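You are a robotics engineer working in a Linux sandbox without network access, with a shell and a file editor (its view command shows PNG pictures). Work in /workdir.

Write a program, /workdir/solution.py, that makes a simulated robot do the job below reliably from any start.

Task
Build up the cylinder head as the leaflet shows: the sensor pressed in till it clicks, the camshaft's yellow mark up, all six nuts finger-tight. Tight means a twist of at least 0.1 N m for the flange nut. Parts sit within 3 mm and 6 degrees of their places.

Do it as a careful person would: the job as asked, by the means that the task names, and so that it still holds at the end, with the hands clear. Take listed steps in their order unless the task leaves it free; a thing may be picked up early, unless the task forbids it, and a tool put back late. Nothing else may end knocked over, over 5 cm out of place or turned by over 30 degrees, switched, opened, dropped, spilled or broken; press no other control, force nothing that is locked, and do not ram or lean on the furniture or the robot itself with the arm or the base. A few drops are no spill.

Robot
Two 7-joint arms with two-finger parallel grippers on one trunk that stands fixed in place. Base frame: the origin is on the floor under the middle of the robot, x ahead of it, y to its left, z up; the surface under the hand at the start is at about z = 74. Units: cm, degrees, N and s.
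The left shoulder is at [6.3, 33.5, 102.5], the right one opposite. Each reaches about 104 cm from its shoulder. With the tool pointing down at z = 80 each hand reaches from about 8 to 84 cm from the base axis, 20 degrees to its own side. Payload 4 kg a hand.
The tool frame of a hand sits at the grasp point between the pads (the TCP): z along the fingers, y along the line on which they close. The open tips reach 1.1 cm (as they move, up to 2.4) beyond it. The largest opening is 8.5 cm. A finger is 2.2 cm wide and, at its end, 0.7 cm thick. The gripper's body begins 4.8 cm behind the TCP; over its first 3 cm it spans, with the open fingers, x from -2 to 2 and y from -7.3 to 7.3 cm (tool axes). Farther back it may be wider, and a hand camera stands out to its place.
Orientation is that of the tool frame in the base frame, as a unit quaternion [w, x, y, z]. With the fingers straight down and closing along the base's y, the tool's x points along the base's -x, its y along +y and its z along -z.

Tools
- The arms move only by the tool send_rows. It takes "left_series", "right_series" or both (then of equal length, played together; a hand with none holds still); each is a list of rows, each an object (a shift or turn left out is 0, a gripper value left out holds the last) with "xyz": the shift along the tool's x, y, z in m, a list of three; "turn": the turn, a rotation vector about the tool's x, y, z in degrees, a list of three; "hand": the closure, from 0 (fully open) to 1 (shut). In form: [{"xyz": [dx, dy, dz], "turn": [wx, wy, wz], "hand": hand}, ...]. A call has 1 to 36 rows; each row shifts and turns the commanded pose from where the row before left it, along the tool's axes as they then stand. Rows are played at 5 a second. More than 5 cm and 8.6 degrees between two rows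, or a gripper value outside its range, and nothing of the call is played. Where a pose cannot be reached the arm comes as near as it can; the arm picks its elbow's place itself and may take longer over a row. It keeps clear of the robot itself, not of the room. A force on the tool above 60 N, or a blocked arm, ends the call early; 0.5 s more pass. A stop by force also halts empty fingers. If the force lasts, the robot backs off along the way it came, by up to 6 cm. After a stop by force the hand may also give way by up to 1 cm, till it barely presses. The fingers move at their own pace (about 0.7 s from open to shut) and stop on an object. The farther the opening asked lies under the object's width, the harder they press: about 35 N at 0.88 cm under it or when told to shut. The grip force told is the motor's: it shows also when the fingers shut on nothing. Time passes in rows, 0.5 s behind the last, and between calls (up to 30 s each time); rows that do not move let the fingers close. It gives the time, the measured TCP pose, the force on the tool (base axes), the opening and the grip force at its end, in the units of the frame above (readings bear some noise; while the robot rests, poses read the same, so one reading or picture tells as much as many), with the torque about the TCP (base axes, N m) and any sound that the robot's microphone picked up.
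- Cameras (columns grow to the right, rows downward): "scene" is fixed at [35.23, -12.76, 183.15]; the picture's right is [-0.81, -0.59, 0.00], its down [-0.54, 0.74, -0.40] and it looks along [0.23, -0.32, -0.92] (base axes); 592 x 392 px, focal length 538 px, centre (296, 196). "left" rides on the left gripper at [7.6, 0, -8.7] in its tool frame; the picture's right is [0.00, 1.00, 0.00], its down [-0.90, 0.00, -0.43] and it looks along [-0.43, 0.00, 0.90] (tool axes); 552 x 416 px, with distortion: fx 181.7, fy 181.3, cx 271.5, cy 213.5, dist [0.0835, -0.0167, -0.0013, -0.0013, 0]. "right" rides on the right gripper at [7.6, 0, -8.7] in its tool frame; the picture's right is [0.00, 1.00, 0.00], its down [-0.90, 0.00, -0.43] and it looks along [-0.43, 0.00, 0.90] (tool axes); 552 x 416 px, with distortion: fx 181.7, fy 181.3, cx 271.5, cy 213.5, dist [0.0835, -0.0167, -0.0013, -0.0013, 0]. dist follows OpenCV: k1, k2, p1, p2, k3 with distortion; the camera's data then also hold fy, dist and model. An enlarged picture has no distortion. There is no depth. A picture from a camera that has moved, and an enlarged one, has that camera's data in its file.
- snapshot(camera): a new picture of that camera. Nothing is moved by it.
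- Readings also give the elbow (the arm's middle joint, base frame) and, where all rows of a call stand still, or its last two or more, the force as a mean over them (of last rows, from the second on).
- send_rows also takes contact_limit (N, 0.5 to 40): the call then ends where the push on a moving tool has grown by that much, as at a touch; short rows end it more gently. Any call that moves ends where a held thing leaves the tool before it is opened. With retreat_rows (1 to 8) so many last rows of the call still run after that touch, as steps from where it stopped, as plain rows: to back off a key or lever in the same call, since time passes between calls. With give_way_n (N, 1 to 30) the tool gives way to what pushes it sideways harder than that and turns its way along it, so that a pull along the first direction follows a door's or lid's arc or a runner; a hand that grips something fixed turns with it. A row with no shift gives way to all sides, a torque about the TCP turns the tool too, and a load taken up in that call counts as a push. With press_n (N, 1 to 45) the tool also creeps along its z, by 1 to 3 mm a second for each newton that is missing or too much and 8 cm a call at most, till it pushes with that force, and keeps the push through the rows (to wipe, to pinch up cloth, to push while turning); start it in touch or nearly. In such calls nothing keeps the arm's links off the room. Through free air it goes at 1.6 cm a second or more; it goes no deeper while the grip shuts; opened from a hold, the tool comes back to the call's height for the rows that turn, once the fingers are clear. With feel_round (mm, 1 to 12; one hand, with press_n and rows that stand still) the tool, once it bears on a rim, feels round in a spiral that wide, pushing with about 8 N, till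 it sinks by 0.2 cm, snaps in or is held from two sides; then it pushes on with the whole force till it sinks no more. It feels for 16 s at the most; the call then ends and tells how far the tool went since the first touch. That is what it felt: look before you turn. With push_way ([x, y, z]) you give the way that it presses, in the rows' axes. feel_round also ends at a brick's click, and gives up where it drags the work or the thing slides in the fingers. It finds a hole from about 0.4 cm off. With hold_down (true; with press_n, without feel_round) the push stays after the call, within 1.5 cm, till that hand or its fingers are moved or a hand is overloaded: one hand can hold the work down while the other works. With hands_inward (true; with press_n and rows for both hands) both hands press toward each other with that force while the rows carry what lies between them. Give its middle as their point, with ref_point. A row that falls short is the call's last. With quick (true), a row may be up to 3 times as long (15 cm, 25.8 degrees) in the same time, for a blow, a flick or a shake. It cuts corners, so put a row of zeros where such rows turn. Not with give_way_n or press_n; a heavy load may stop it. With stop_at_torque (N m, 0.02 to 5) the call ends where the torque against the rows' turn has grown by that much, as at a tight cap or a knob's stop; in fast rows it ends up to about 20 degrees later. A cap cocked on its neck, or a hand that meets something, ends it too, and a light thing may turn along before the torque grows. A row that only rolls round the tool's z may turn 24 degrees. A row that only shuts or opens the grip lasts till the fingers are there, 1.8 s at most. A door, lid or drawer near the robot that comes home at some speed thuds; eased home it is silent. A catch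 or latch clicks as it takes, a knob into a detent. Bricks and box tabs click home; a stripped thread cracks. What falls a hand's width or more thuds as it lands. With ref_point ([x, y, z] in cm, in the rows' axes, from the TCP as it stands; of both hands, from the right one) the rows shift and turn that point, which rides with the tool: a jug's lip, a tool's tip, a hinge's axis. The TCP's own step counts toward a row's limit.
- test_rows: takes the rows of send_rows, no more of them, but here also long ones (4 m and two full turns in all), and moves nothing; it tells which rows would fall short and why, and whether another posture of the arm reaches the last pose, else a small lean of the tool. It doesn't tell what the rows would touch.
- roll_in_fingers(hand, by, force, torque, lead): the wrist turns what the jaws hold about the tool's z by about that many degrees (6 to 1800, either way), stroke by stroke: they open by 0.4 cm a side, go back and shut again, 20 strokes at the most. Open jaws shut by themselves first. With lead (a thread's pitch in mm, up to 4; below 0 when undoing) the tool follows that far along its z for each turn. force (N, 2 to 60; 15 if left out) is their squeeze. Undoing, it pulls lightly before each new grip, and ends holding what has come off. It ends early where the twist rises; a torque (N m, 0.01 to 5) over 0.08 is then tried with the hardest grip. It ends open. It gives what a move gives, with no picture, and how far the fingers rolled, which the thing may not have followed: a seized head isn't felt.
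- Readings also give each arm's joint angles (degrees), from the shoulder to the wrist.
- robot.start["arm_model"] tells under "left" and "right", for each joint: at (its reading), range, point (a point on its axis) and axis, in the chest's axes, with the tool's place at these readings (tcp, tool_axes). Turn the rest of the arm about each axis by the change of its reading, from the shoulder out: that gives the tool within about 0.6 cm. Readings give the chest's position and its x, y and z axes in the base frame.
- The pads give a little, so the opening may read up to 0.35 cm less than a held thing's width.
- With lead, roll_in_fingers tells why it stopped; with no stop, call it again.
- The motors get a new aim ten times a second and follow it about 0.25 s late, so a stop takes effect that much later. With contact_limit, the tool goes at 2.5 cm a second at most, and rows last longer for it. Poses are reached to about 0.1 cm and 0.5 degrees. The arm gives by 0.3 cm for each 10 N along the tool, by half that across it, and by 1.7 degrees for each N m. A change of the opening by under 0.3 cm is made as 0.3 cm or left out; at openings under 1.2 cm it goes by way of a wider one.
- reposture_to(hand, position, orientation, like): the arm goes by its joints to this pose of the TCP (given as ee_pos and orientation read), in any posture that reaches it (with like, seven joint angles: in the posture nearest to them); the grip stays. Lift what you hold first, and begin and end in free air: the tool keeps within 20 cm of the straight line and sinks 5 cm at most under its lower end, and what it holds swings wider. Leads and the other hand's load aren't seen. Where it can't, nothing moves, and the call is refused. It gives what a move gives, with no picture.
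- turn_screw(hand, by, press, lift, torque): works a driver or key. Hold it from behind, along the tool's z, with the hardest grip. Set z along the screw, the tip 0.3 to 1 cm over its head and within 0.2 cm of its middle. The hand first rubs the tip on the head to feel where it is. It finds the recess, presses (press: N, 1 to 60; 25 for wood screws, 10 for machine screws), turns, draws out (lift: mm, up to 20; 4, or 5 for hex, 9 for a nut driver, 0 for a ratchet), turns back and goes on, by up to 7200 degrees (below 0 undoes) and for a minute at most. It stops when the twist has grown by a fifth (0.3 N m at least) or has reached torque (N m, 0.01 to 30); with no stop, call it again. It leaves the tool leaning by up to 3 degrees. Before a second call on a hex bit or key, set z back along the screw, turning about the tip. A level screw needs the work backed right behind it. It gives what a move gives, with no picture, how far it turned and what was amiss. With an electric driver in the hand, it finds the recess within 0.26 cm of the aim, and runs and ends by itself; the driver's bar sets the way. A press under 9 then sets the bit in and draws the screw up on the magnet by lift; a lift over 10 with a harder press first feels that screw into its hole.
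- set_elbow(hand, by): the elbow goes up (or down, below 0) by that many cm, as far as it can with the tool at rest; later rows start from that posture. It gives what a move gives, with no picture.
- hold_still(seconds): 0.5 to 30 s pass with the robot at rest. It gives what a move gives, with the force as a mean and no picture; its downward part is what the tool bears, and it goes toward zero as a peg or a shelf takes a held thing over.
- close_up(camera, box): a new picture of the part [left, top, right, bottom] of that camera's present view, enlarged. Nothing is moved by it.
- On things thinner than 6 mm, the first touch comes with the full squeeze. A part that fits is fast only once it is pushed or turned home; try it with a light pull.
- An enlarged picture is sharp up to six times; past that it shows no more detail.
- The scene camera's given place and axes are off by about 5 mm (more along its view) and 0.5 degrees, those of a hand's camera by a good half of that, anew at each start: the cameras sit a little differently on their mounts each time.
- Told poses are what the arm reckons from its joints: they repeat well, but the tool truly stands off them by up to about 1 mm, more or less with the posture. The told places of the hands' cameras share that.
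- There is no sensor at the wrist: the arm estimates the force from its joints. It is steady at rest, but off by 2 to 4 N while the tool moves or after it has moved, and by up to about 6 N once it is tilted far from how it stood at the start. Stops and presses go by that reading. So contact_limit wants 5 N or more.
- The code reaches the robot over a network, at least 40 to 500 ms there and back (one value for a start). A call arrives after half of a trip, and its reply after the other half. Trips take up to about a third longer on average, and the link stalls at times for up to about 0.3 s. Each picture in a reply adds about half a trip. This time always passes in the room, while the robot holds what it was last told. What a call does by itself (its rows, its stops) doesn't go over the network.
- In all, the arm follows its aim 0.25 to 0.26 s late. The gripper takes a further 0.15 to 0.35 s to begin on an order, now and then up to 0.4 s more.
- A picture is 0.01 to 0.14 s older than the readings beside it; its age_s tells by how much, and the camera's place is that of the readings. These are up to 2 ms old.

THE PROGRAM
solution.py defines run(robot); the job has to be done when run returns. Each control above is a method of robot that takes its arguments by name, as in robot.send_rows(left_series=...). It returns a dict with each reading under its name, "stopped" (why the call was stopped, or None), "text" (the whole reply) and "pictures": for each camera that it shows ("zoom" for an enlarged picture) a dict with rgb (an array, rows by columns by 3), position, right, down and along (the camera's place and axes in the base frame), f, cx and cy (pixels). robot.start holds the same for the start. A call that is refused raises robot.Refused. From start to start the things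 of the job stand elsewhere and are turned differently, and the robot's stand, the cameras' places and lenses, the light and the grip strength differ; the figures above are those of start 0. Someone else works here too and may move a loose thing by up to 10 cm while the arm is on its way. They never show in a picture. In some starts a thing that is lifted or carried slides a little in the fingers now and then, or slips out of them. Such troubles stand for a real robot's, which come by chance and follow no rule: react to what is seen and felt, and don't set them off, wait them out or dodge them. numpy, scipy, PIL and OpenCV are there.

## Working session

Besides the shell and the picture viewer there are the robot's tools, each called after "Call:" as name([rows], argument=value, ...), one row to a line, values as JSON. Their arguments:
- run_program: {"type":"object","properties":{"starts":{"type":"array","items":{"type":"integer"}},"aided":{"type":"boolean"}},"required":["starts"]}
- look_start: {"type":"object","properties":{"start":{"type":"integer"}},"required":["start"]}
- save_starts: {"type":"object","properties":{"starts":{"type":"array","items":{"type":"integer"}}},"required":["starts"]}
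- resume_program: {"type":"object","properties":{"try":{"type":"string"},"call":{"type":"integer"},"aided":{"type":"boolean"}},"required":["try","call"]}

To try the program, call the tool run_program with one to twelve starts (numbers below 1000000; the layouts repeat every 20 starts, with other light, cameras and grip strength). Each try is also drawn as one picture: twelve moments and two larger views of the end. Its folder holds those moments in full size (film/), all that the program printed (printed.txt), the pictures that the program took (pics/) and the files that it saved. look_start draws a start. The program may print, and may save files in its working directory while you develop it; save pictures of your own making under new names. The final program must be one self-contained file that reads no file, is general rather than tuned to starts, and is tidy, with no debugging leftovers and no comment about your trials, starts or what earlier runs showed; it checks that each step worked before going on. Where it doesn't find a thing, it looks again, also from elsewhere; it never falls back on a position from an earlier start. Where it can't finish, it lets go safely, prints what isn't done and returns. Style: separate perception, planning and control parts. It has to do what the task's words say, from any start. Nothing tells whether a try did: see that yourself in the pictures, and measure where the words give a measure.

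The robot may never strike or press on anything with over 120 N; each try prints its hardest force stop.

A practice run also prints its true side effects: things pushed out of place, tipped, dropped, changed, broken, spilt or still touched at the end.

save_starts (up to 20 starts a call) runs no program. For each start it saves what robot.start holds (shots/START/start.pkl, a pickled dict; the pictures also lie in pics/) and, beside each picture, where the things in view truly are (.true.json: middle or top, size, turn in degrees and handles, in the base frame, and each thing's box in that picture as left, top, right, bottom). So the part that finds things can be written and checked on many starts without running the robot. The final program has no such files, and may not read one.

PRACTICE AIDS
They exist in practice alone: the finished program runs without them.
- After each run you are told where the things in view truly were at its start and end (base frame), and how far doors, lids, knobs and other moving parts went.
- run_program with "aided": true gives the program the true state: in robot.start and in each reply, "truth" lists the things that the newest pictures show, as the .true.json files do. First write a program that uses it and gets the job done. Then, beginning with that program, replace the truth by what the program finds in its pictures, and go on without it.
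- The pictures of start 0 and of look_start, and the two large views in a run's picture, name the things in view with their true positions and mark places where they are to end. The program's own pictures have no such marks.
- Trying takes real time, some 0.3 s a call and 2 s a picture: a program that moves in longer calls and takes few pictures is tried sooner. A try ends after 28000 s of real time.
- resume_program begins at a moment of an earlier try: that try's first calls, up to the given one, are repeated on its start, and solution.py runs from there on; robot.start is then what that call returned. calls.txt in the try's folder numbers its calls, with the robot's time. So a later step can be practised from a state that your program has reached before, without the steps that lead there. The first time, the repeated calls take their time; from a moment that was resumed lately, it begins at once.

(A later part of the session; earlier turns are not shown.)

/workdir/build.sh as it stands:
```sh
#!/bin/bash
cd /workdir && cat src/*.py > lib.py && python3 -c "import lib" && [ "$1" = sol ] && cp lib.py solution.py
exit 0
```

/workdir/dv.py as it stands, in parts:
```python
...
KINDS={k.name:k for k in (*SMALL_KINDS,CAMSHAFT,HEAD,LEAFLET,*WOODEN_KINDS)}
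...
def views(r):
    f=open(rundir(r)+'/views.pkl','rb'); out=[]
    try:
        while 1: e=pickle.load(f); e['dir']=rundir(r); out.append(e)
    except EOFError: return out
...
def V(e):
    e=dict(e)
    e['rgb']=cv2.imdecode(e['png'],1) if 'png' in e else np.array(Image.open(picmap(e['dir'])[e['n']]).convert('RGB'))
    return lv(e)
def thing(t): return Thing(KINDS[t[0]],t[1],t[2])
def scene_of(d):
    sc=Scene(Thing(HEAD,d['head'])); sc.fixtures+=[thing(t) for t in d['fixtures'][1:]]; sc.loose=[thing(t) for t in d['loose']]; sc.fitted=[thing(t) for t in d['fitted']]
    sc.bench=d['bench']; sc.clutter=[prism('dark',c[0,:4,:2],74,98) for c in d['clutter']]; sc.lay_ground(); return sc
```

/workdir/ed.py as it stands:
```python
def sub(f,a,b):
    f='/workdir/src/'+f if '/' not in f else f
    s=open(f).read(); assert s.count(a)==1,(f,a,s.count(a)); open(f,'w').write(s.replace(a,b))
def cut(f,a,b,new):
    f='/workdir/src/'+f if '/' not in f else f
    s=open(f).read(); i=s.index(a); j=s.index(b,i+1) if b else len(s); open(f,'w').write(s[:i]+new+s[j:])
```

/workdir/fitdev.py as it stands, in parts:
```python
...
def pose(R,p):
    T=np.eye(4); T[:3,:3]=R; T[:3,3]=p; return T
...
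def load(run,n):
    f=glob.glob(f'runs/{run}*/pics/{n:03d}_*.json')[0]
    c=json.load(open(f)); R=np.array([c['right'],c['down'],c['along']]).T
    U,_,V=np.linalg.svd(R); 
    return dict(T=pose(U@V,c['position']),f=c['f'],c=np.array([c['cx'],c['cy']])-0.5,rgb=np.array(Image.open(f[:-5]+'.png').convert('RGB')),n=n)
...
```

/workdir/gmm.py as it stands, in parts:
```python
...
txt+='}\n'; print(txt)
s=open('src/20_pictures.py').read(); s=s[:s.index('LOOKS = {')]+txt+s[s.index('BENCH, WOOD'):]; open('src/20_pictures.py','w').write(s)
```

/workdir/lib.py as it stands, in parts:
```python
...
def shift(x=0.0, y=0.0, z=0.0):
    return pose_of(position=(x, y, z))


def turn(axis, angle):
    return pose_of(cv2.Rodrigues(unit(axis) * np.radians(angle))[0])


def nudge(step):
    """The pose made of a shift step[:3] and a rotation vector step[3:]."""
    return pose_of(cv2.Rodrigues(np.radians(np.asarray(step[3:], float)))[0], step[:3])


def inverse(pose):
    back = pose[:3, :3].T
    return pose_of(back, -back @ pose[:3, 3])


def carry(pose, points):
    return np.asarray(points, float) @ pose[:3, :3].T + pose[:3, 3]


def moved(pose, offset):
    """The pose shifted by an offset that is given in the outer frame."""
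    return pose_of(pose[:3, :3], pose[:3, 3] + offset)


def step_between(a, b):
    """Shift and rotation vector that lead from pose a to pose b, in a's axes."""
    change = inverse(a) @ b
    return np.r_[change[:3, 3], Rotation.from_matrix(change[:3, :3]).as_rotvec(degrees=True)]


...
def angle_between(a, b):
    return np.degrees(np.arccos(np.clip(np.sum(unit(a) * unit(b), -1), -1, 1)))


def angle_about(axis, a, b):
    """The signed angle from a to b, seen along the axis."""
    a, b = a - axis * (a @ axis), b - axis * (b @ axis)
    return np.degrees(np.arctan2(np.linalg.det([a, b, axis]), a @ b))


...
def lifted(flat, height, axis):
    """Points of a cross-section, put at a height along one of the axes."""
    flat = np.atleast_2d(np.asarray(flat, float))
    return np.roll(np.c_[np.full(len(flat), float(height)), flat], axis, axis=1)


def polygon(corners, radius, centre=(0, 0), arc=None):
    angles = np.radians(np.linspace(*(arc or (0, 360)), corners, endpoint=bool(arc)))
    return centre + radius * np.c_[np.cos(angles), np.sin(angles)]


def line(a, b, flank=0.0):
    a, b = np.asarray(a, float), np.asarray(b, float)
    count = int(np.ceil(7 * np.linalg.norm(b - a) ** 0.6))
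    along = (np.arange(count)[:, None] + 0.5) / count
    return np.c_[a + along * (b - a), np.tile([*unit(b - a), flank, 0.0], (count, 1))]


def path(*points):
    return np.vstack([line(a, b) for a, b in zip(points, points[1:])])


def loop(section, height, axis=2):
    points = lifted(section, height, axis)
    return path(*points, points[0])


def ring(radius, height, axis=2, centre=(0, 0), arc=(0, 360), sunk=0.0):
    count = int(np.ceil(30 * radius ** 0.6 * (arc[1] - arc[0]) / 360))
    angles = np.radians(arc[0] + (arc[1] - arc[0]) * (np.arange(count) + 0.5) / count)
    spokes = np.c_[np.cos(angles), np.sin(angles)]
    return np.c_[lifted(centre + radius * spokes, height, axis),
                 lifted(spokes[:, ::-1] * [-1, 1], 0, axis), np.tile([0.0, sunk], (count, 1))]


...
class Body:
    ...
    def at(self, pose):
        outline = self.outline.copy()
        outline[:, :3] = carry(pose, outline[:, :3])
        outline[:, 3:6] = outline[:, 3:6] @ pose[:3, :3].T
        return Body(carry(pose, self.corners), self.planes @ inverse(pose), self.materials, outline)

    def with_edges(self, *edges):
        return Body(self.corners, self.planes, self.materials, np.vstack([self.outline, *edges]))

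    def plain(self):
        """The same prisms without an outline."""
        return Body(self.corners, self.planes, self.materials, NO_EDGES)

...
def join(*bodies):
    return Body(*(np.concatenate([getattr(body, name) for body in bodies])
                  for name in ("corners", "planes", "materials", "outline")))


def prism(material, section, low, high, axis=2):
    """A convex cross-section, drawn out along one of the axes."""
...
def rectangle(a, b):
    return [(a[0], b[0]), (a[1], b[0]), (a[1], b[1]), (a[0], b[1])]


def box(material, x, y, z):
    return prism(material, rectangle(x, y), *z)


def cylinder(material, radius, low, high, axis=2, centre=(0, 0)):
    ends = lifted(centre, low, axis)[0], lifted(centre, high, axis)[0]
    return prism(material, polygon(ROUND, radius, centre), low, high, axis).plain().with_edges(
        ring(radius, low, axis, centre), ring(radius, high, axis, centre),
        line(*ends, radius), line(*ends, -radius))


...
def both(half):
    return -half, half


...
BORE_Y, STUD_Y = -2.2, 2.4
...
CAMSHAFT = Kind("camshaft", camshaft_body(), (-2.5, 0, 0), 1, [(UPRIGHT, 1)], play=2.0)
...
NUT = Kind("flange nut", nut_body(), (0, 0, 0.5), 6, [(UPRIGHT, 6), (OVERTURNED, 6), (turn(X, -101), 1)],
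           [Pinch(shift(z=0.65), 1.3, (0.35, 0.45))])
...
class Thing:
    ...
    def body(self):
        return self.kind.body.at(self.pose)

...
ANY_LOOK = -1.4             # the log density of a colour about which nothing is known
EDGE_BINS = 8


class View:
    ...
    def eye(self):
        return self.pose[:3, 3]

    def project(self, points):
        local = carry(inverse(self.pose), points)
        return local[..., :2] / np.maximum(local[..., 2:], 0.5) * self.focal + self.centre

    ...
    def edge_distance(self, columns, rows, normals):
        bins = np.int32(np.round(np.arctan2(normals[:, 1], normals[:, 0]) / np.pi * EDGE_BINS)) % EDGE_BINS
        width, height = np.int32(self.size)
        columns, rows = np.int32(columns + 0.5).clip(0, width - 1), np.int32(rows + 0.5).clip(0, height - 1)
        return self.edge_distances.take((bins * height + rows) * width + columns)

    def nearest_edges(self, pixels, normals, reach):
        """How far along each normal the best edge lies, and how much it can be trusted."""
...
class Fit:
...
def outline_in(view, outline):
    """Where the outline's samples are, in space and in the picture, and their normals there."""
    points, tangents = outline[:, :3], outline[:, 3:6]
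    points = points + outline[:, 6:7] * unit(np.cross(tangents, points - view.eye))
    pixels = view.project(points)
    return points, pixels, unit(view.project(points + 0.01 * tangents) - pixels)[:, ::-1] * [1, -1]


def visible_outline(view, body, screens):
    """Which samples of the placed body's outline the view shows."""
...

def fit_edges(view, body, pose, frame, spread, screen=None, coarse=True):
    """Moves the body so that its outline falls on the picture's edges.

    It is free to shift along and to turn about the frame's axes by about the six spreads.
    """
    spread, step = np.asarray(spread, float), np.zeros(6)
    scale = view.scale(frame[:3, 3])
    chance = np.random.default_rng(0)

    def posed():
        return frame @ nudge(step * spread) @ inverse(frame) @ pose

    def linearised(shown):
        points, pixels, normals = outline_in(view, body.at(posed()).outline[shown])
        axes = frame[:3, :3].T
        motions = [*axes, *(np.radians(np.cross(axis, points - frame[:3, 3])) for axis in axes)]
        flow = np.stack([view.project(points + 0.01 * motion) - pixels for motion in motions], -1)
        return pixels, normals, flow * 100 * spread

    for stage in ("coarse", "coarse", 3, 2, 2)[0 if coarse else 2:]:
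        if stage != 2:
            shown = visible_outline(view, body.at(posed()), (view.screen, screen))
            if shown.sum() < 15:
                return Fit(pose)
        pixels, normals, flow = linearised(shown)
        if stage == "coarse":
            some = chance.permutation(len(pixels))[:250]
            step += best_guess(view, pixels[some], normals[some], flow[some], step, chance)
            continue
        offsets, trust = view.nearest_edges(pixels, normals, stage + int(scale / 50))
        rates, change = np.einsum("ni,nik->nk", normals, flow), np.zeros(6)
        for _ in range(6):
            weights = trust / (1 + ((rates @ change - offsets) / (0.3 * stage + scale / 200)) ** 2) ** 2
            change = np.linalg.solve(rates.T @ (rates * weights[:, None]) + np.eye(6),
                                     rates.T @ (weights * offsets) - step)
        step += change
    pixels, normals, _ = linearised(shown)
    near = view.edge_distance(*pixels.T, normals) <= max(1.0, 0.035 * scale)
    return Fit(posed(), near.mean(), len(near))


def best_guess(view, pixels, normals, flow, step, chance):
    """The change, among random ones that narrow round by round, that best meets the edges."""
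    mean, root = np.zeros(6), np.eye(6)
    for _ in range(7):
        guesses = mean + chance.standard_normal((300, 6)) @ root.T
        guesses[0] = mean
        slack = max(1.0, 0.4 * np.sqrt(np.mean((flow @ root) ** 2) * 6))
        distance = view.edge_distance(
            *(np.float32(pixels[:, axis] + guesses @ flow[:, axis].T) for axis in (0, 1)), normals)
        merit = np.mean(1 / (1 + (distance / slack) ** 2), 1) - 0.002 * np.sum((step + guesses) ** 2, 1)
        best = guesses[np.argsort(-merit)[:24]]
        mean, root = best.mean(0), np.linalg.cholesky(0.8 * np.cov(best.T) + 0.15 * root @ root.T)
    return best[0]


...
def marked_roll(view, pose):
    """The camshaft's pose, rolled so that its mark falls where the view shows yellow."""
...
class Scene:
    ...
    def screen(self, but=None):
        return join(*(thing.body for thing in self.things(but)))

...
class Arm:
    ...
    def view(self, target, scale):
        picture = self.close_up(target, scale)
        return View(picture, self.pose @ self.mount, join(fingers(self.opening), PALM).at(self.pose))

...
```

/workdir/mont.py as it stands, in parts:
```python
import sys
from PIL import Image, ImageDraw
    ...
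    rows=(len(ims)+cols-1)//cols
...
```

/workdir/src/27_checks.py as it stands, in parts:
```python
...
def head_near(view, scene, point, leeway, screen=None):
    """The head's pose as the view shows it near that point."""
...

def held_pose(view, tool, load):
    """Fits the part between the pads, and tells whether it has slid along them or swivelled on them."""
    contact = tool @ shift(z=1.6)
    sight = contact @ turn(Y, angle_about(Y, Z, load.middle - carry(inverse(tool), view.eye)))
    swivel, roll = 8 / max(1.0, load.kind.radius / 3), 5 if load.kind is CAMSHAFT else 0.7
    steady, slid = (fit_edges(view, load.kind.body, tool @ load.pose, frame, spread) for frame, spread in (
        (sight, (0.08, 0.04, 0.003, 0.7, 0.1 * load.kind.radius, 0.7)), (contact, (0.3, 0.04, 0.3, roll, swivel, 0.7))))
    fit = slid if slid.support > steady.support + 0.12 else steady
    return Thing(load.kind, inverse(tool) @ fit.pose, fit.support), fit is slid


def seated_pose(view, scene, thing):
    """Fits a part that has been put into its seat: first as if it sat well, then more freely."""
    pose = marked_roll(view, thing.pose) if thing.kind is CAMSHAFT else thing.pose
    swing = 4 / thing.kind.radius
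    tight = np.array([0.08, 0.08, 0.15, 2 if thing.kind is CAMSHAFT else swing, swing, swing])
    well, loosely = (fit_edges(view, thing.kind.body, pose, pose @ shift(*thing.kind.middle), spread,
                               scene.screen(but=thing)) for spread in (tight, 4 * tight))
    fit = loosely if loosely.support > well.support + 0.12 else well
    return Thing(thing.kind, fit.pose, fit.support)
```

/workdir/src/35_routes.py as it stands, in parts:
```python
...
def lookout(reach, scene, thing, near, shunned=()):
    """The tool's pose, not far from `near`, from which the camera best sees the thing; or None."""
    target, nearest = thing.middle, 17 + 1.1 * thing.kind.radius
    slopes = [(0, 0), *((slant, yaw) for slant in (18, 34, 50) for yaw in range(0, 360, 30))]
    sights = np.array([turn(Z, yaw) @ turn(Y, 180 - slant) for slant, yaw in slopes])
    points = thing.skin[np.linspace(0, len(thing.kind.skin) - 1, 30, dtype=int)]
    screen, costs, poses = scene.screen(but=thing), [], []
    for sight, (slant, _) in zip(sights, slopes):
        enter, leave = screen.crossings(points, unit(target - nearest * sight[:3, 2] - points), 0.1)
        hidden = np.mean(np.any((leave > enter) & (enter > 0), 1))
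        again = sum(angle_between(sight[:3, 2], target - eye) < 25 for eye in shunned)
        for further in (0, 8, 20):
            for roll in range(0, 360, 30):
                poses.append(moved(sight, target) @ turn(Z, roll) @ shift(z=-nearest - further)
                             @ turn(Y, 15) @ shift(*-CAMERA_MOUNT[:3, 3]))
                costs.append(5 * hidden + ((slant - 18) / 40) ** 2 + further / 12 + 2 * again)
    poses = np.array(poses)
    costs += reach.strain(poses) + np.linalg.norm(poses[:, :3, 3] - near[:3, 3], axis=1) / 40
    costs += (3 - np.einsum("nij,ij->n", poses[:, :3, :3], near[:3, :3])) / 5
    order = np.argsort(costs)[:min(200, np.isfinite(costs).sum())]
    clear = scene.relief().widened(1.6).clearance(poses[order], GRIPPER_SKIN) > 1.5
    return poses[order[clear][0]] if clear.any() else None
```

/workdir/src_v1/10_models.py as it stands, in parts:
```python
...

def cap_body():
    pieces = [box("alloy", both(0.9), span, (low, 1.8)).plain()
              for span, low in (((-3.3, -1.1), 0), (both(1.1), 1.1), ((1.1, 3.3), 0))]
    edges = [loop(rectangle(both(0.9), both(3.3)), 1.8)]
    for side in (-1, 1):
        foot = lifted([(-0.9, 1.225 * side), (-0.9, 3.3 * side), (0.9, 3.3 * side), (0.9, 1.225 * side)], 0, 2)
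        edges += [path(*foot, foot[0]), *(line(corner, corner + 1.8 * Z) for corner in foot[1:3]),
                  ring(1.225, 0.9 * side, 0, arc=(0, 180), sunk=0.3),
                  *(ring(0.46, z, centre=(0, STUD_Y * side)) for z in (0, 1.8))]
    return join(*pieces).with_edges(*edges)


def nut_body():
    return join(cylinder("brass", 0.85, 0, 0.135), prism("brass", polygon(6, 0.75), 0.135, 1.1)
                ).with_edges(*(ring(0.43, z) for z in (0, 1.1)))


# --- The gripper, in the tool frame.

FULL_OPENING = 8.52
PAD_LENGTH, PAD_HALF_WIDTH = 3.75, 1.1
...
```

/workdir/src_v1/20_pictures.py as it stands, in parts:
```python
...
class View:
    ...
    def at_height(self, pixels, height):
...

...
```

```bash
cd /workdir; export OMP_NUM_THREADS=1 OPENBLAS_NUM_THREADS=1; python3 - <<'E'
from ed import *
f='20_pictures.py'
cut(f,"def fit_edges","def best_guess",'''def fit_edges(view, body, pose, frame, spread, screen=None, coarse=True):
    """Moves the body so that its outline falls on the picture's edges.

    It is free to shift along and to turn about the frame's axes by about the six spreads. As its
    edges are bevelled, it may also look a little smaller or larger than it is.
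    """
    centre = body.outline[:, :3].mean(0)
    spread = np.r_[spread, BEVEL / np.linalg.norm(body.outline[:, :3].std(0))]
    scale, step = view.scale(frame[:3, 3]), np.zeros(7)
    chance = np.random.default_rng(0)

    def posed():
        return frame @ nudge((step * spread)[:6]) @ inverse(frame) @ pose

    def linearised(shown):
        outline, middle = body.at(posed()).outline[shown], carry(posed(), centre)
        outline[:, :3] += step[6] * spread[6] * (outline[:, :3] - middle)
        outline[:, 6] *= 1 + step[6] * spread[6]
        points, pixels, normals = outline_in(view, outline)
        axes = frame[:3, :3].T
        motions = [*axes, *(np.radians(np.cross(axis, points - frame[:3, 3])) for axis in axes), points - middle]
        flow = np.stack([view.project(points + 0.01 * motion) - pixels for motion in motions], -1)
        return pixels, normals, flow * 100 * spread

    for stage in ("coarse", "coarse", 3, 2, 2)[0 if coarse else 2:]:
        if stage != 2:
            shown = visible_outline(view, body.at(posed()), (view.screen, screen))
            if shown.sum() < 15:
                return Fit(pose)
        pixels, normals, flow = linearised(shown)
        if stage == "coarse":
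            some = chance.permutation(len(pixels))[:250]
            step[:6] += best_guess(view, pixels[some], normals[some], flow[some, :, :6], step[:6], chance)
            continue
        offsets, trust = view.nearest_edges(pixels, normals, stage + int(scale / 50))
        rates, change = np.einsum("ni,nik->nk", normals, flow), np.zeros(7)
        for _ in range(6):
            weights = trust / (1 + ((rates @ change - offsets) / (0.3 * stage + scale / 200)) ** 2) ** 2
            change = np.linalg.solve(rates.T @ (rates * weights[:, None]) + np.eye(7),
                                     rates.T @ (weights * offsets) - step)
        step += change
    pixels, normals, _ = linearised(shown)
    near = view.edge_distance(*pixels.T, normals) <= max(1.0, 0.035 * scale)
    global DBG; DBG = step[6] * spread[6]
    return Fit(posed(), near.mean(), len(near))


''')
sub(f,"EDGE_BINS = 8\n","EDGE_BINS = 8\nBEVEL = 0.02                # how far off its place an edge may appear\n")
E
./build.sh; cat > a4.py <<'E'
from dv import *
import lib
np.set_printoptions(suppress=True,precision=2,linewidth=200)
for run in sys.argv[2:]:
    last=None
    for e in views(run):
        if not e['load']: last=None; continue
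        if last or sys.argv[1] not in e['load'][0]: continue
        last=1; v=V(e); t=thing(e['load']); t.kind=KINDS[t.kind.name]; tool=e['pose']; c=tool@shift(z=1.6); out=[]
        for sp in ((.06,.04,.03,.7,.1*t.kind.radius,.7),(.3,.04,.3,.7,8,.7)):
            f=fit_edges(v,t.kind.body,tool@t.pose,c,sp); r=Thing(t.kind,inverse(tool)@f.pose)
            out+=[f'{f.support:.2f} sc {100*lib.DBG:5.1f}',np.r_[r.middle-t.middle,step_between(np.eye(4),r.pose@inverse(t.pose))[3:5]]]
        print(e['n'],t.kind.name[-7:],*out)
E
python3 a4.py '' 016_start10 018_start10
```

```text
34 djuster 0.90 sc   0.3 [-0.05 -0.02 -0.01  1.66 -0.02] 0.90 sc   0.2 [-0.02 -0.02 -0.05  1.65 -0.17]
50 djuster 0.90 sc   0.6 [-0.07 -0.01 -0.01  1.61 -0.03] 0.90 sc   0.2 [-0.02 -0.01 -0.08  1.6  -0.2 ]
66 djuster 0.83 sc   0.0 [ 0.03 -0.03  0.    2.26 -0.03] 0.84 sc   0.1 [ 0.03 -0.03 -0.01  2.22 -0.13]
82 djuster 0.80 sc   0.2 [-0.07  0.02 -0.01 -1.05  0.03] 0.79 sc  -0.1 [-0.06  0.01 -0.03 -1.04  0.12]
98 ollower 0.86 sc   0.3 [-0.02  0.02 -0.01  0.37  0.15] 0.86 sc   0.1 [-0.    0.02 -0.03  0.27  0.33]
114 ollower 0.85 sc   0.1 [-0.03  0.04 -0.01 -0.07  0.2 ] 0.85 sc   0.0 [-0.02  0.03 -0.02 -0.16  0.43]
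130 ollower 0.85 sc   1.1 [ 0.03 -0.03 -0.   -0.17  0.22] 0.85 sc   0.3 [ 0.12 -0.03 -0.11 -0.19  0.44]
146 ollower 0.83 sc  -0.4 [-0.03 -0.01 -0.01  0.45  0.15] 0.84 sc  -0.4 [-0.04 -0.01  0.05  0.2   4.77]
160 ollower 0.83 sc  -0.1 [-0.03  0.04 -0.   -0.21  0.18] 0.86 sc  -0.0 [-0.03  0.04  0.01 -0.44  0.48]
176 sensor 0.88 sc  -0.2 [ 0.03 -0.    0.01  0.04 -0.16] 0.87 sc  -0.1 [-0.   -0.    0.05  0.03 -0.57]
190 sensor 0.71 sc  -0.5 [ 0.07 -0.    0.02  0.03  0.26] 0.75 sc  -0.1 [ 0.03 -0.    0.09  0.02  1.15]
210 amshaft 0.88 sc   0.4 [-0.08 -0.01 -0.07  0.08  0.44] 0.88 sc   0.0 [-0.03 -0.01 -0.13  0.15  0.51]
226 ing cap 0.86 sc  -0.8 [ 0.03  0.    0.02 -0.07  0.23] 0.92 sc  -0.1 [-0.03  0.    0.15 -0.15 -1.  ]
242 ing cap 0.90 sc  -0.8 [-0.03 -0.    0.01 -0.36 -0.3 ] 0.90 sc  -0.1 [-0.09 -0.    0.07 -0.42 -0.69]
258 ing cap 0.91 sc  -0.8 [-0.06  0.    0.    0.14 -0.31] 0.91 sc  -0.1 [-0.11 -0.    0.07  0.12 -0.68]
274 nge nut 0.78 sc  -0.6 [-0.06  0.   -0.01 -0.2   0.  ] 0.95 sc  -2.1 [-0.17 -0.    0.19  0.03 -3.25]
290 nge nut 0.79 sc  -0.6 [ 0.01  0.01  0.   -0.3   0.  ] 0.98 sc  -1.9 [-0.1   0.    0.21  0.11 -2.95]
306 nge nut 0.73 sc  -0.6 [-0.04  0.   -0.01 -0.18  0.  ] 0.94 sc  -2.0 [-0.15 -0.    0.2   0.   -3.49]
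322 nge nut 0.82 sc  -1.3 [ 0.03  0.02  0.01  0.3  -0.01] 0.89 sc  -2.3 [-0.19  0.01  0.27 -0.18 -4.22]
338 nge nut 0.75 sc  -0.5 [ 0.    0.    0.   -0.07  0.  ] 0.93 sc  -2.2 [-0.15 -0.    0.28  0.02 -3.86]
354 nge nut 0.82 sc  -0.9 [-0.04  0.   -0.01  0.07 -0.  ] 0.89 sc  -2.0 [-0.18 -0.    0.23  0.   -3.73]
213 amshaft 0.82 sc   0.1 [-0.05  0.03  0.71  0.1  -5.4 ] 0.82 sc   0.0 [-0.05  0.03  0.7   0.09 -5.44]
229 ing cap 0.92 sc  -0.8 [ 0.02  0.    0.02  0.05 -0.56] 0.94 sc  -0.1 [-0.07  0.    0.14 -0.01 -1.01]
247 ing cap 0.87 sc  -0.8 [-0.05  0.01  0.   -0.13 -0.11] 0.89 sc  -0.1 [-0.13 -0.    0.09 -0.13 -0.57]
267 ing cap 0.94 sc  -1.0 [-0.05  0.    0.01 -0.46 -0.06] 0.94 sc  -0.1 [-0.12  0.    0.1  -0.47 -0.19]
289 nge nut 0.78 sc  -0.5 [-0.07  0.01 -0.01 -0.18  0.  ] 0.90 sc  -2.1 [-0.18 -0.    0.19 -0.22 -2.98]
317 nge nut 0.75 sc  -0.3 [-0.    0.01  0.   -0.27  0.01] 0.90 sc  -1.9 [-0.11 -0.    0.21 -0.17 -2.88]
345 nge nut 0.80 sc  -0.6 [-0.06  0.01 -0.01 -0.2   0.  ] 0.89 sc  -1.9 [-0.16  0.    0.18 -0.23 -3.06]
370 nge nut 0.78 sc  -1.0 [-0.08 -0.   -0.01  0.02 -0.  ] 0.87 sc  -1.7 [-0.13 -0.    0.11  0.08  1.77]
```

```bash
cd /workdir; export OMP_NUM_THREADS=1 OPENBLAS_NUM_THREADS=1; cat > a5.py <<'E'
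from dv import *
import lib
lib.BEVEL=1e-4
np.set_printoptions(suppress=True,precision=3,linewidth=200)
def nut(p):
    top,h,hole,fr,ft,side,low=p
    return join(cylinder("brass", fr, 0, ft), prism("brass", polygon(6, top), ft, h).plain()).with_edges(
        loop(polygon(6,top),h),loop(polygon(6,side),ft),*map(line,lifted(polygon(6,side),ft,2),lifted(polygon(6,side),h-.05,2)),ring(hole,h),ring(low,0))
def cap(p):
    a,b,h,hole,A,B=p
    pieces = [box("alloy", both(a), span, (low, h)).plain() for span, low in (((-b, -1.1), 0), (both(1.1), 1.1), ((1.1, b), 0))]
    edges = [loop(rectangle(both(a), both(b)), h)]
    for side in (-1, 1):
        foot = lifted([(-A, 1.225 * side), (-A, B * side), (A, B * side), (A, 1.225 * side)], 0, 2)
        edges += [path(*foot, foot[0]), *(line(corner, corner + h * Z) for corner in foot[1:3]), ring(1.225, A * side, 0, arc=(0, 180), sunk=0.3), *(ring(hole, z, centre=(0, STUD_Y * side)) for z in (0, h))]
    return join(*pieces).with_edges(*edges)
for name,fn,p in (('nut',nut,[.73,1.1,.45,.85,.135,.75,.43]),('cap',cap,[.88,3.28,1.8,.46,.9,3.3])):
    D=[]; p=np.array(p)
    for run in ('016_start10','018_start10'):
        last=None
        for e in views(run):
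            if not e['load']: last=None; continue
            if last or name not in e['load'][0]: continue
            last=1; D.append([V(e),e['pose']@e['load'][1],e['pose']@shift(z=1.6)])
    for it in range(5):
        A=[];b=[];S=[]
        for d in D:
            v=d[0]; B=fn(p); f=fit_edges(v,B,d[1],d[2],(.06,.04,.003,.7,.02,.7)); S.append(f.support)
            sh=visible_outline(v,B.at(f.pose),(v.screen,)); _,px,n=outline_in(v,B.at(f.pose).outline[sh]); off,tr=v.nearest_edges(px,n,3)
            J=[]
            for k in range(len(p)):
                B2=fn(p+1e-4*np.eye(len(p))[k])
                J.append(np.sum((outline_in(v,B2.at(f.pose).outline[sh])[1]-px)*n,1)/1e-4 if len(B2.outline)==len(B.outline) else 0*off)
            P=np.array([np.sum((outline_in(v,B.at(moved(f.pose,1e-3*d[2][:3,k])).outline[sh])[1]-px)*n,1)/1e-3 for k in(0,1)]).T
            w=np.sqrt(tr/(1+(off/1.2)**2)**2); J=np.array(J).T*w[:,None]; P=P*w[:,None]; Q=np.eye(len(w))-P@np.linalg.pinv(P)
            A.append(Q@J); b.append(Q@(off*w))
        A=np.vstack(A); b=np.concatenate(b); p=p+np.linalg.solve(A.T@A+400*np.eye(len(p)),A.T@b)
        print(name,p,np.mean(S).round(3))
E
python3 a5.py
```

```text
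nut [0.712 1.092 0.458 0.85  0.149 0.74  0.43 ] 0.902
nut [0.705 1.097 0.46  0.847 0.18  0.739 0.43 ] 0.971
nut [0.704 1.102 0.46  0.843 0.19  0.738 0.43 ] 0.973
nut [0.703 1.104 0.46  0.841 0.194 0.738 0.43 ] 0.971
nut [0.703 1.105 0.46  0.841 0.195 0.738 0.43 ] 0.972
cap [0.884 3.277 1.794 0.456 0.896 3.295] 0.771
cap [0.887 3.272 1.795 0.452 0.888 3.287] 0.819
cap [0.888 3.266 1.8   0.451 0.88  3.277] 0.863
cap [0.889 3.263 1.803 0.45  0.876 3.267] 0.881
cap [0.89  3.264 1.802 0.45  0.876 3.262] 0.89
```

```bash
cd /workdir; export OMP_NUM_THREADS=1 OPENBLAS_NUM_THREADS=1; python3 - <<'E'
from ed import *
f='10_models.py'
cut(f,"def cap_body","# --- The gripper",'''def cap_body():
    pieces = [box("alloy", both(0.885), span, (low, 1.8)).plain()
              for span, low in (((-3.265, -1.1), 0), (both(1.1), 1.1), ((1.1, 3.265), 0))]
    edges = [loop(rectangle(both(0.885), both(3.265)), 1.8)]
    for side in (-1, 1):
        foot = lifted(rectangle(both(0.885), (1.225 * side, 3.265 * side)), 0, 2)
        edges += [path(*foot, foot[0]), *(line(corner, corner + 1.8 * Z) for corner in foot[2:]),
                  ring(1.225, 0.885 * side, 0, arc=(0, 180), sunk=0.3),
                  *(ring(0.45, z, centre=(0, STUD_Y * side)) for z in (0, 1.8))]
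    return join(*pieces).with_edges(*edges)


def nut_body():
    flats, top = polygon(6, 0.74), polygon(6, 0.705)
    return join(cylinder("brass", 0.845, 0, 0.19), prism("brass", top, 0.19, 1.1).plain()).with_edges(
        loop(flats, 0.19), *map(line, lifted(flats, 0.19, 2), lifted(flats, 1.05, 2)), loop(top, 1.1),
        ring(0.43, 0), ring(0.46, 1.1))


''')
f='27_checks.py'
cut(f,"def held_pose",None,'''def held_pose(view, tool, load):
    """Fits the part between the pads, and tells whether it has slid along them or swivelled on them."""
    contact = tool @ shift(z=1.6) @ turn(Y, angle_about(Y, Z, -tool[2, :3]))
    swivel, roll = 8 / max(1.0, load.kind.radius / 3), 5 if load.kind is CAMSHAFT else 0.7
    steady, free = (fit_edges(view, load.kind.body, tool @ load.pose, contact, spread) for spread in (
        (0.06, 0.04, 0.02, 0.7, 0.15 * load.kind.radius, 0.7), (0.25, 0.04, 0.4, roll, swivel, roll)))
    fit = free if free.support > steady.support + 0.1 else steady
    held = Thing(load.kind, inverse(tool) @ fit.pose, fit.support)
    return held, fit is free or np.linalg.norm(held.middle - load.middle) > 0.16 + 0.06 * load.kind.radius


def seated_pose(view, scene, thing):
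    """Fits a part that has been put into its seat: first as if it sat well, then more freely."""
    pose = marked_roll(view, thing.pose) if thing.kind is CAMSHAFT else thing.pose
    head = head_near(view, scene, thing.middle, 0.1).pose @ inverse(scene.head.pose)
    swing, spin = 2 / thing.kind.radius, 8 if thing.kind is NUT else 2 / thing.kind.radius
    tight = np.array([0.04, 0.04, 0.15, 2 if thing.kind is CAMSHAFT else swing, swing, spin])
    well, loosely = (fit_edges(view, thing.kind.body, head @ pose, pose @ shift(*thing.kind.middle), spread,
                               scene.screen(but=thing)) for spread in (tight, np.maximum(tight, [0.4, 0.4, 0.6, *[8 * swing] * 3])))
    fit = loosely if loosely.support > well.support + 0.12 else well
    return Thing(thing.kind, inverse(head) @ fit.pose, fit.support)
''')
sub('20_pictures.py',"    global DBG; DBG = step[6] * spread[6]\n","")
sub('35_routes.py',"((slant - 18) / 40) ** 2","((slant - 26) / 30) ** 2")
sub('35_routes.py',"for slant in (18, 34, 50)","for slant in (18, 30, 48)")
E
./build.sh; sed -i 's/{100\*lib.DBG:5.1f}//' a4.py; python3 a4.py nut 016_start10 018_start10;  python3 a4.py cap 016_start10 018_start10; cat > a6.py <<'E'
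from dv import *
np.set_printoptions(suppress=True,precision=2,linewidth=200)
for run in sys.argv[1:]:
    for e in views(run):
        if e['tag'][1] in('check','inspect'):
            sc=scene_of(e['scene']); v=V(e); c=v.at_height(v.size/2,85)
            t=min(sc.fitted,key=lambda t:np.linalg.norm(v.project(t.middle)-v.size/2)); t0=time.time()
            r=seated_pose(v,sc,t); print(e['n'],t.kind.name[-8:],round(r.support,2),step_between(t.pose,r.pose),'slant',round(angle_between(v.eye-t.middle,Z)),round(time.time()-t0,2))
E
python3 a6.py 016_start10 018_start10
```

```text
274 nge nut 0.98 sc  [-0.02  0.   -0.    0.03 -0.  ] 0.98 sc  [-0.03  0.    0.    0.   -0.08]
290 nge nut 0.96 sc  [ 0.05  0.01  0.01 -0.5   0.  ] 0.96 sc  [ 0.03  0.    0.04 -0.45 -0.02]
306 nge nut 0.97 sc  [-0.    0.   -0.   -0.16 -0.  ] 0.97 sc  [-0.01  0.    0.01 -0.19 -0.17]
322 nge nut 0.94 sc  [ 0.    0.    0.   -0.07 -0.  ] 0.93 sc  [-0.    0.    0.01 -0.01 -0.06]
338 nge nut 1.00 sc  [ 0.04  0.    0.01 -0.13  0.01] 1.00 sc  [ 0.05  0.   -0.    0.02  0.23]
354 nge nut 0.97 sc  [-0.01  0.   -0.    0.09  0.  ] 0.97 sc  [ 0.    0.   -0.01  0.1   0.04]
289 nge nut 0.97 sc  [-0.03  0.   -0.01 -0.   -0.  ] 0.98 sc  [-0.05  0.01  0.01 -0.08 -0.22]
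317 nge nut 0.98 sc  [ 0.04  0.    0.01 -0.    0.  ] 0.97 sc  [ 0.03  0.    0.03 -0.07  0.09]
345 nge nut 0.98 sc  [-0.02  0.   -0.   -0.12 -0.  ] 0.98 sc  [-0.02  0.   -0.   -0.1  -0.11]
370 nge nut 1.00 sc  [-0.05 -0.   -0.01 -0.04  0.  ] 1.00 sc  [-0.04 -0.   -0.02 -0.04  0.03]
226 ing cap 0.91 sc  [ 0.06  0.    0.01 -0.06 -0.26] 0.93 sc  [ 0.05  0.    0.03 -0.06 -0.42]
242 ing cap 0.89 sc  [-0.01  0.   -0.   -0.1  -0.31] 0.92 sc  [-0.02  0.   -0.   -0.11 -0.92]
258 ing cap 0.87 sc  [-0.04  0.   -0.    0.09 -0.34] 0.87 sc  [-0.04  0.   -0.01  0.12 -0.82]
229 ing cap 0.91 sc  [ 0.02  0.    0.    0.04 -0.24] 0.91 sc  [ 0.01  0.    0.02  0.01 -0.43]
247 ing cap 0.86 sc  [-0.04  0.   -0.   -0.01 -0.23] 0.90 sc  [-0.07 -0.    0.02 -0.04 -0.77]
267 ing cap 0.91 sc  [-0.04  0.   -0.   -0.46 -0.05] 0.93 sc  [-0.06  0.    0.02 -0.46 -0.29]
42 adjuster 0.78 [ 0.01 -0.01  0.07 -0.21 -0.12  0.01] slant 34 0.09
58 adjuster 0.83 [-0.05 -0.    0.05  0.02 -0.38 -0.02] slant 34 0.09
74 adjuster 0.86 [-0.01  0.01  0.    0.22  0.37 -0.03] slant 18 0.09
90 adjuster 0.86 [-0.03 -0.03  0.06  0.4  -0.34  0.03] slant 18 0.08
106 follower 0.82 [ 0.04  0.05  0.12 -0.12  0.02  0.16] slant 18 0.1
122 follower 0.79 [ 0.03  0.05  0.06 -0.24  0.04 -0.05] slant 18 0.11
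138 follower 0.84 [ 0.02 -0.07 -0.03 -0.32 -0.18 -0.27] slant 18 0.11
168 follower 0.83 [0.02 0.03 0.1  0.03 0.04 0.16] slant 18 0.1
198 sensor 0.92 [-0.01  0.03  0.01  0.41  0.25  0.06] slant 18 0.09
218 camshaft 0.62 [   0.11   -0.02    0.05 -139.96   -0.05    0.12] slant 18 0.36
234 ring cap 0.82 [ 0.01 -0.04 -0.13  0.15  0.19  0.09] slant 18 0.1
250 ring cap 0.79 [-0.02 -0.01  0.    0.15  0.59  0.48] slant 18 0.09
266 ring cap 0.83 [-0.08 -0.01  0.05 -0.   -0.07 -0.1 ] slant 18 0.11
282 ange nut 0.13 [-0.01  0.03  0.14 -0.85 -0.28 -5.8 ] slant 18 0.11
298 ange nut 0.3 [-0.04  0.03 -0.02  1.24 -0.87  1.43] slant 18 0.12
314 ange nut 0.26 [-0.06 -0.05  0.07  1.2  -1.   -4.08] slant 18 0.1
330 ange nut 0.92 [ 0.03 -0.02  0.01  0.07 -0.77 -5.73] slant 18 0.09
346 ange nut 0.84 [-0.01 -0.02  0.02 -0.37 -0.13 -0.05] slant 18 0.11
362 ange nut 0.87 [-0.01 -0.01  0.   -0.14  0.17  0.21] slant 18 0.11
219 camshaft 0.75 [-0.01 -0.02 -0.09  0.43  0.    0.01] slant 18 0.34
237 ring cap 0.87 [-0.   -0.01 -0.06 -0.16  0.16 -0.26] slant 18 0.09
255 ring cap 0.82 [-0.12 -0.02  0.09  0.37  0.15  0.07] slant 18 0.09
257 ring cap 0.81 [-0.06 -0.   -0.1  -0.28 -0.33 -0.03] slant 18 0.1
275 ring cap 0.91 [-0.03  0.03 -0.09 -0.23 -0.58 -0.16] slant 18 0.14
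277 ring cap 0.77 [-0.1  -0.    0.11  0.43  0.19 -0.04] slant 18 0.1
279 ring cap 0.82 [ 0.    0.   -0.04  0.12  0.46 -0.18] slant 18 0.09
297 ange nut 0.28 [ -0.1   -0.01  -0.08  -1.1   -0.71 -21.06] slant 18 0.14
299 ange nut 0.39 [-0.27  0.31 -0.17 -0.36 -5.65 15.12] slant 18 0.08
301 ange nut 0.23 [-0.03  0.06  0.19 -0.34 -0.2   2.39] slant 17 0.11
325 ange nut 0.32 [ 0.13 -0.09  0.19 -1.47  0.61  0.17] slant 18 0.1
327 ange nut 0.35 [  0.02   0.06   0.03  -0.39   0.26 -14.41] slant 18 0.11
329 ange nut 0.4 [ -0.06  -0.08   0.04  -0.83   0.2  -11.39] slant 19 0.09
351 ange nut 0.91 [ 0.01  0.01  0.03 -0.14 -0.05  0.25] slant 18 0.11
360 ange nut 0.9 [ 0.03 -0.02 -0.02 -0.66  0.73  0.71] slant 18 0.1
379 ange nut 0.86 [ 0.01  0.01  0.03 -0.59  0.64  0.52] slant 18 0.1
388 ange nut 0.93 [ 0.02  0.   -0.03  0.    1.19 -6.68] slant 18 0.1
```

```bash
cd /workdir; ls; wc -l src/*.py
```

```text
__pycache__
a1.py
a2.py
a3.py
a4.py
a5.py
a6.py
build.sh
bund.pkl
bund.py
dev0.py
dv.py
ed.py
exp_arm.py
fing.pkl
fitdev.py
fitfing.py
fithead.py
fithead2.py
fitparts.py
fp2.py
gmm.py
grid.py
head_p.pkl
heads.pkl
heads20.pkl
hook.py
lab.py
leaf.py
lib.py
mont.py
pfit.py
pics
runs
shots
solution.py
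src
src_v1
start0
t1.py
t2.py
t3.py
t4.py
tr.py
tri.py
v
   100 src/00_geometry.py
   422 src/10_models.py
    78 src/15_kinds.py
   318 src/20_pictures.py
   293 src/25_scene.py
    46 src/27_checks.py
    94 src/30_reach.py
   260 src/33_holds.py
    65 src/35_routes.py
   109 src/40_arm.py
   398 src/50_job.py
  2183 total
```

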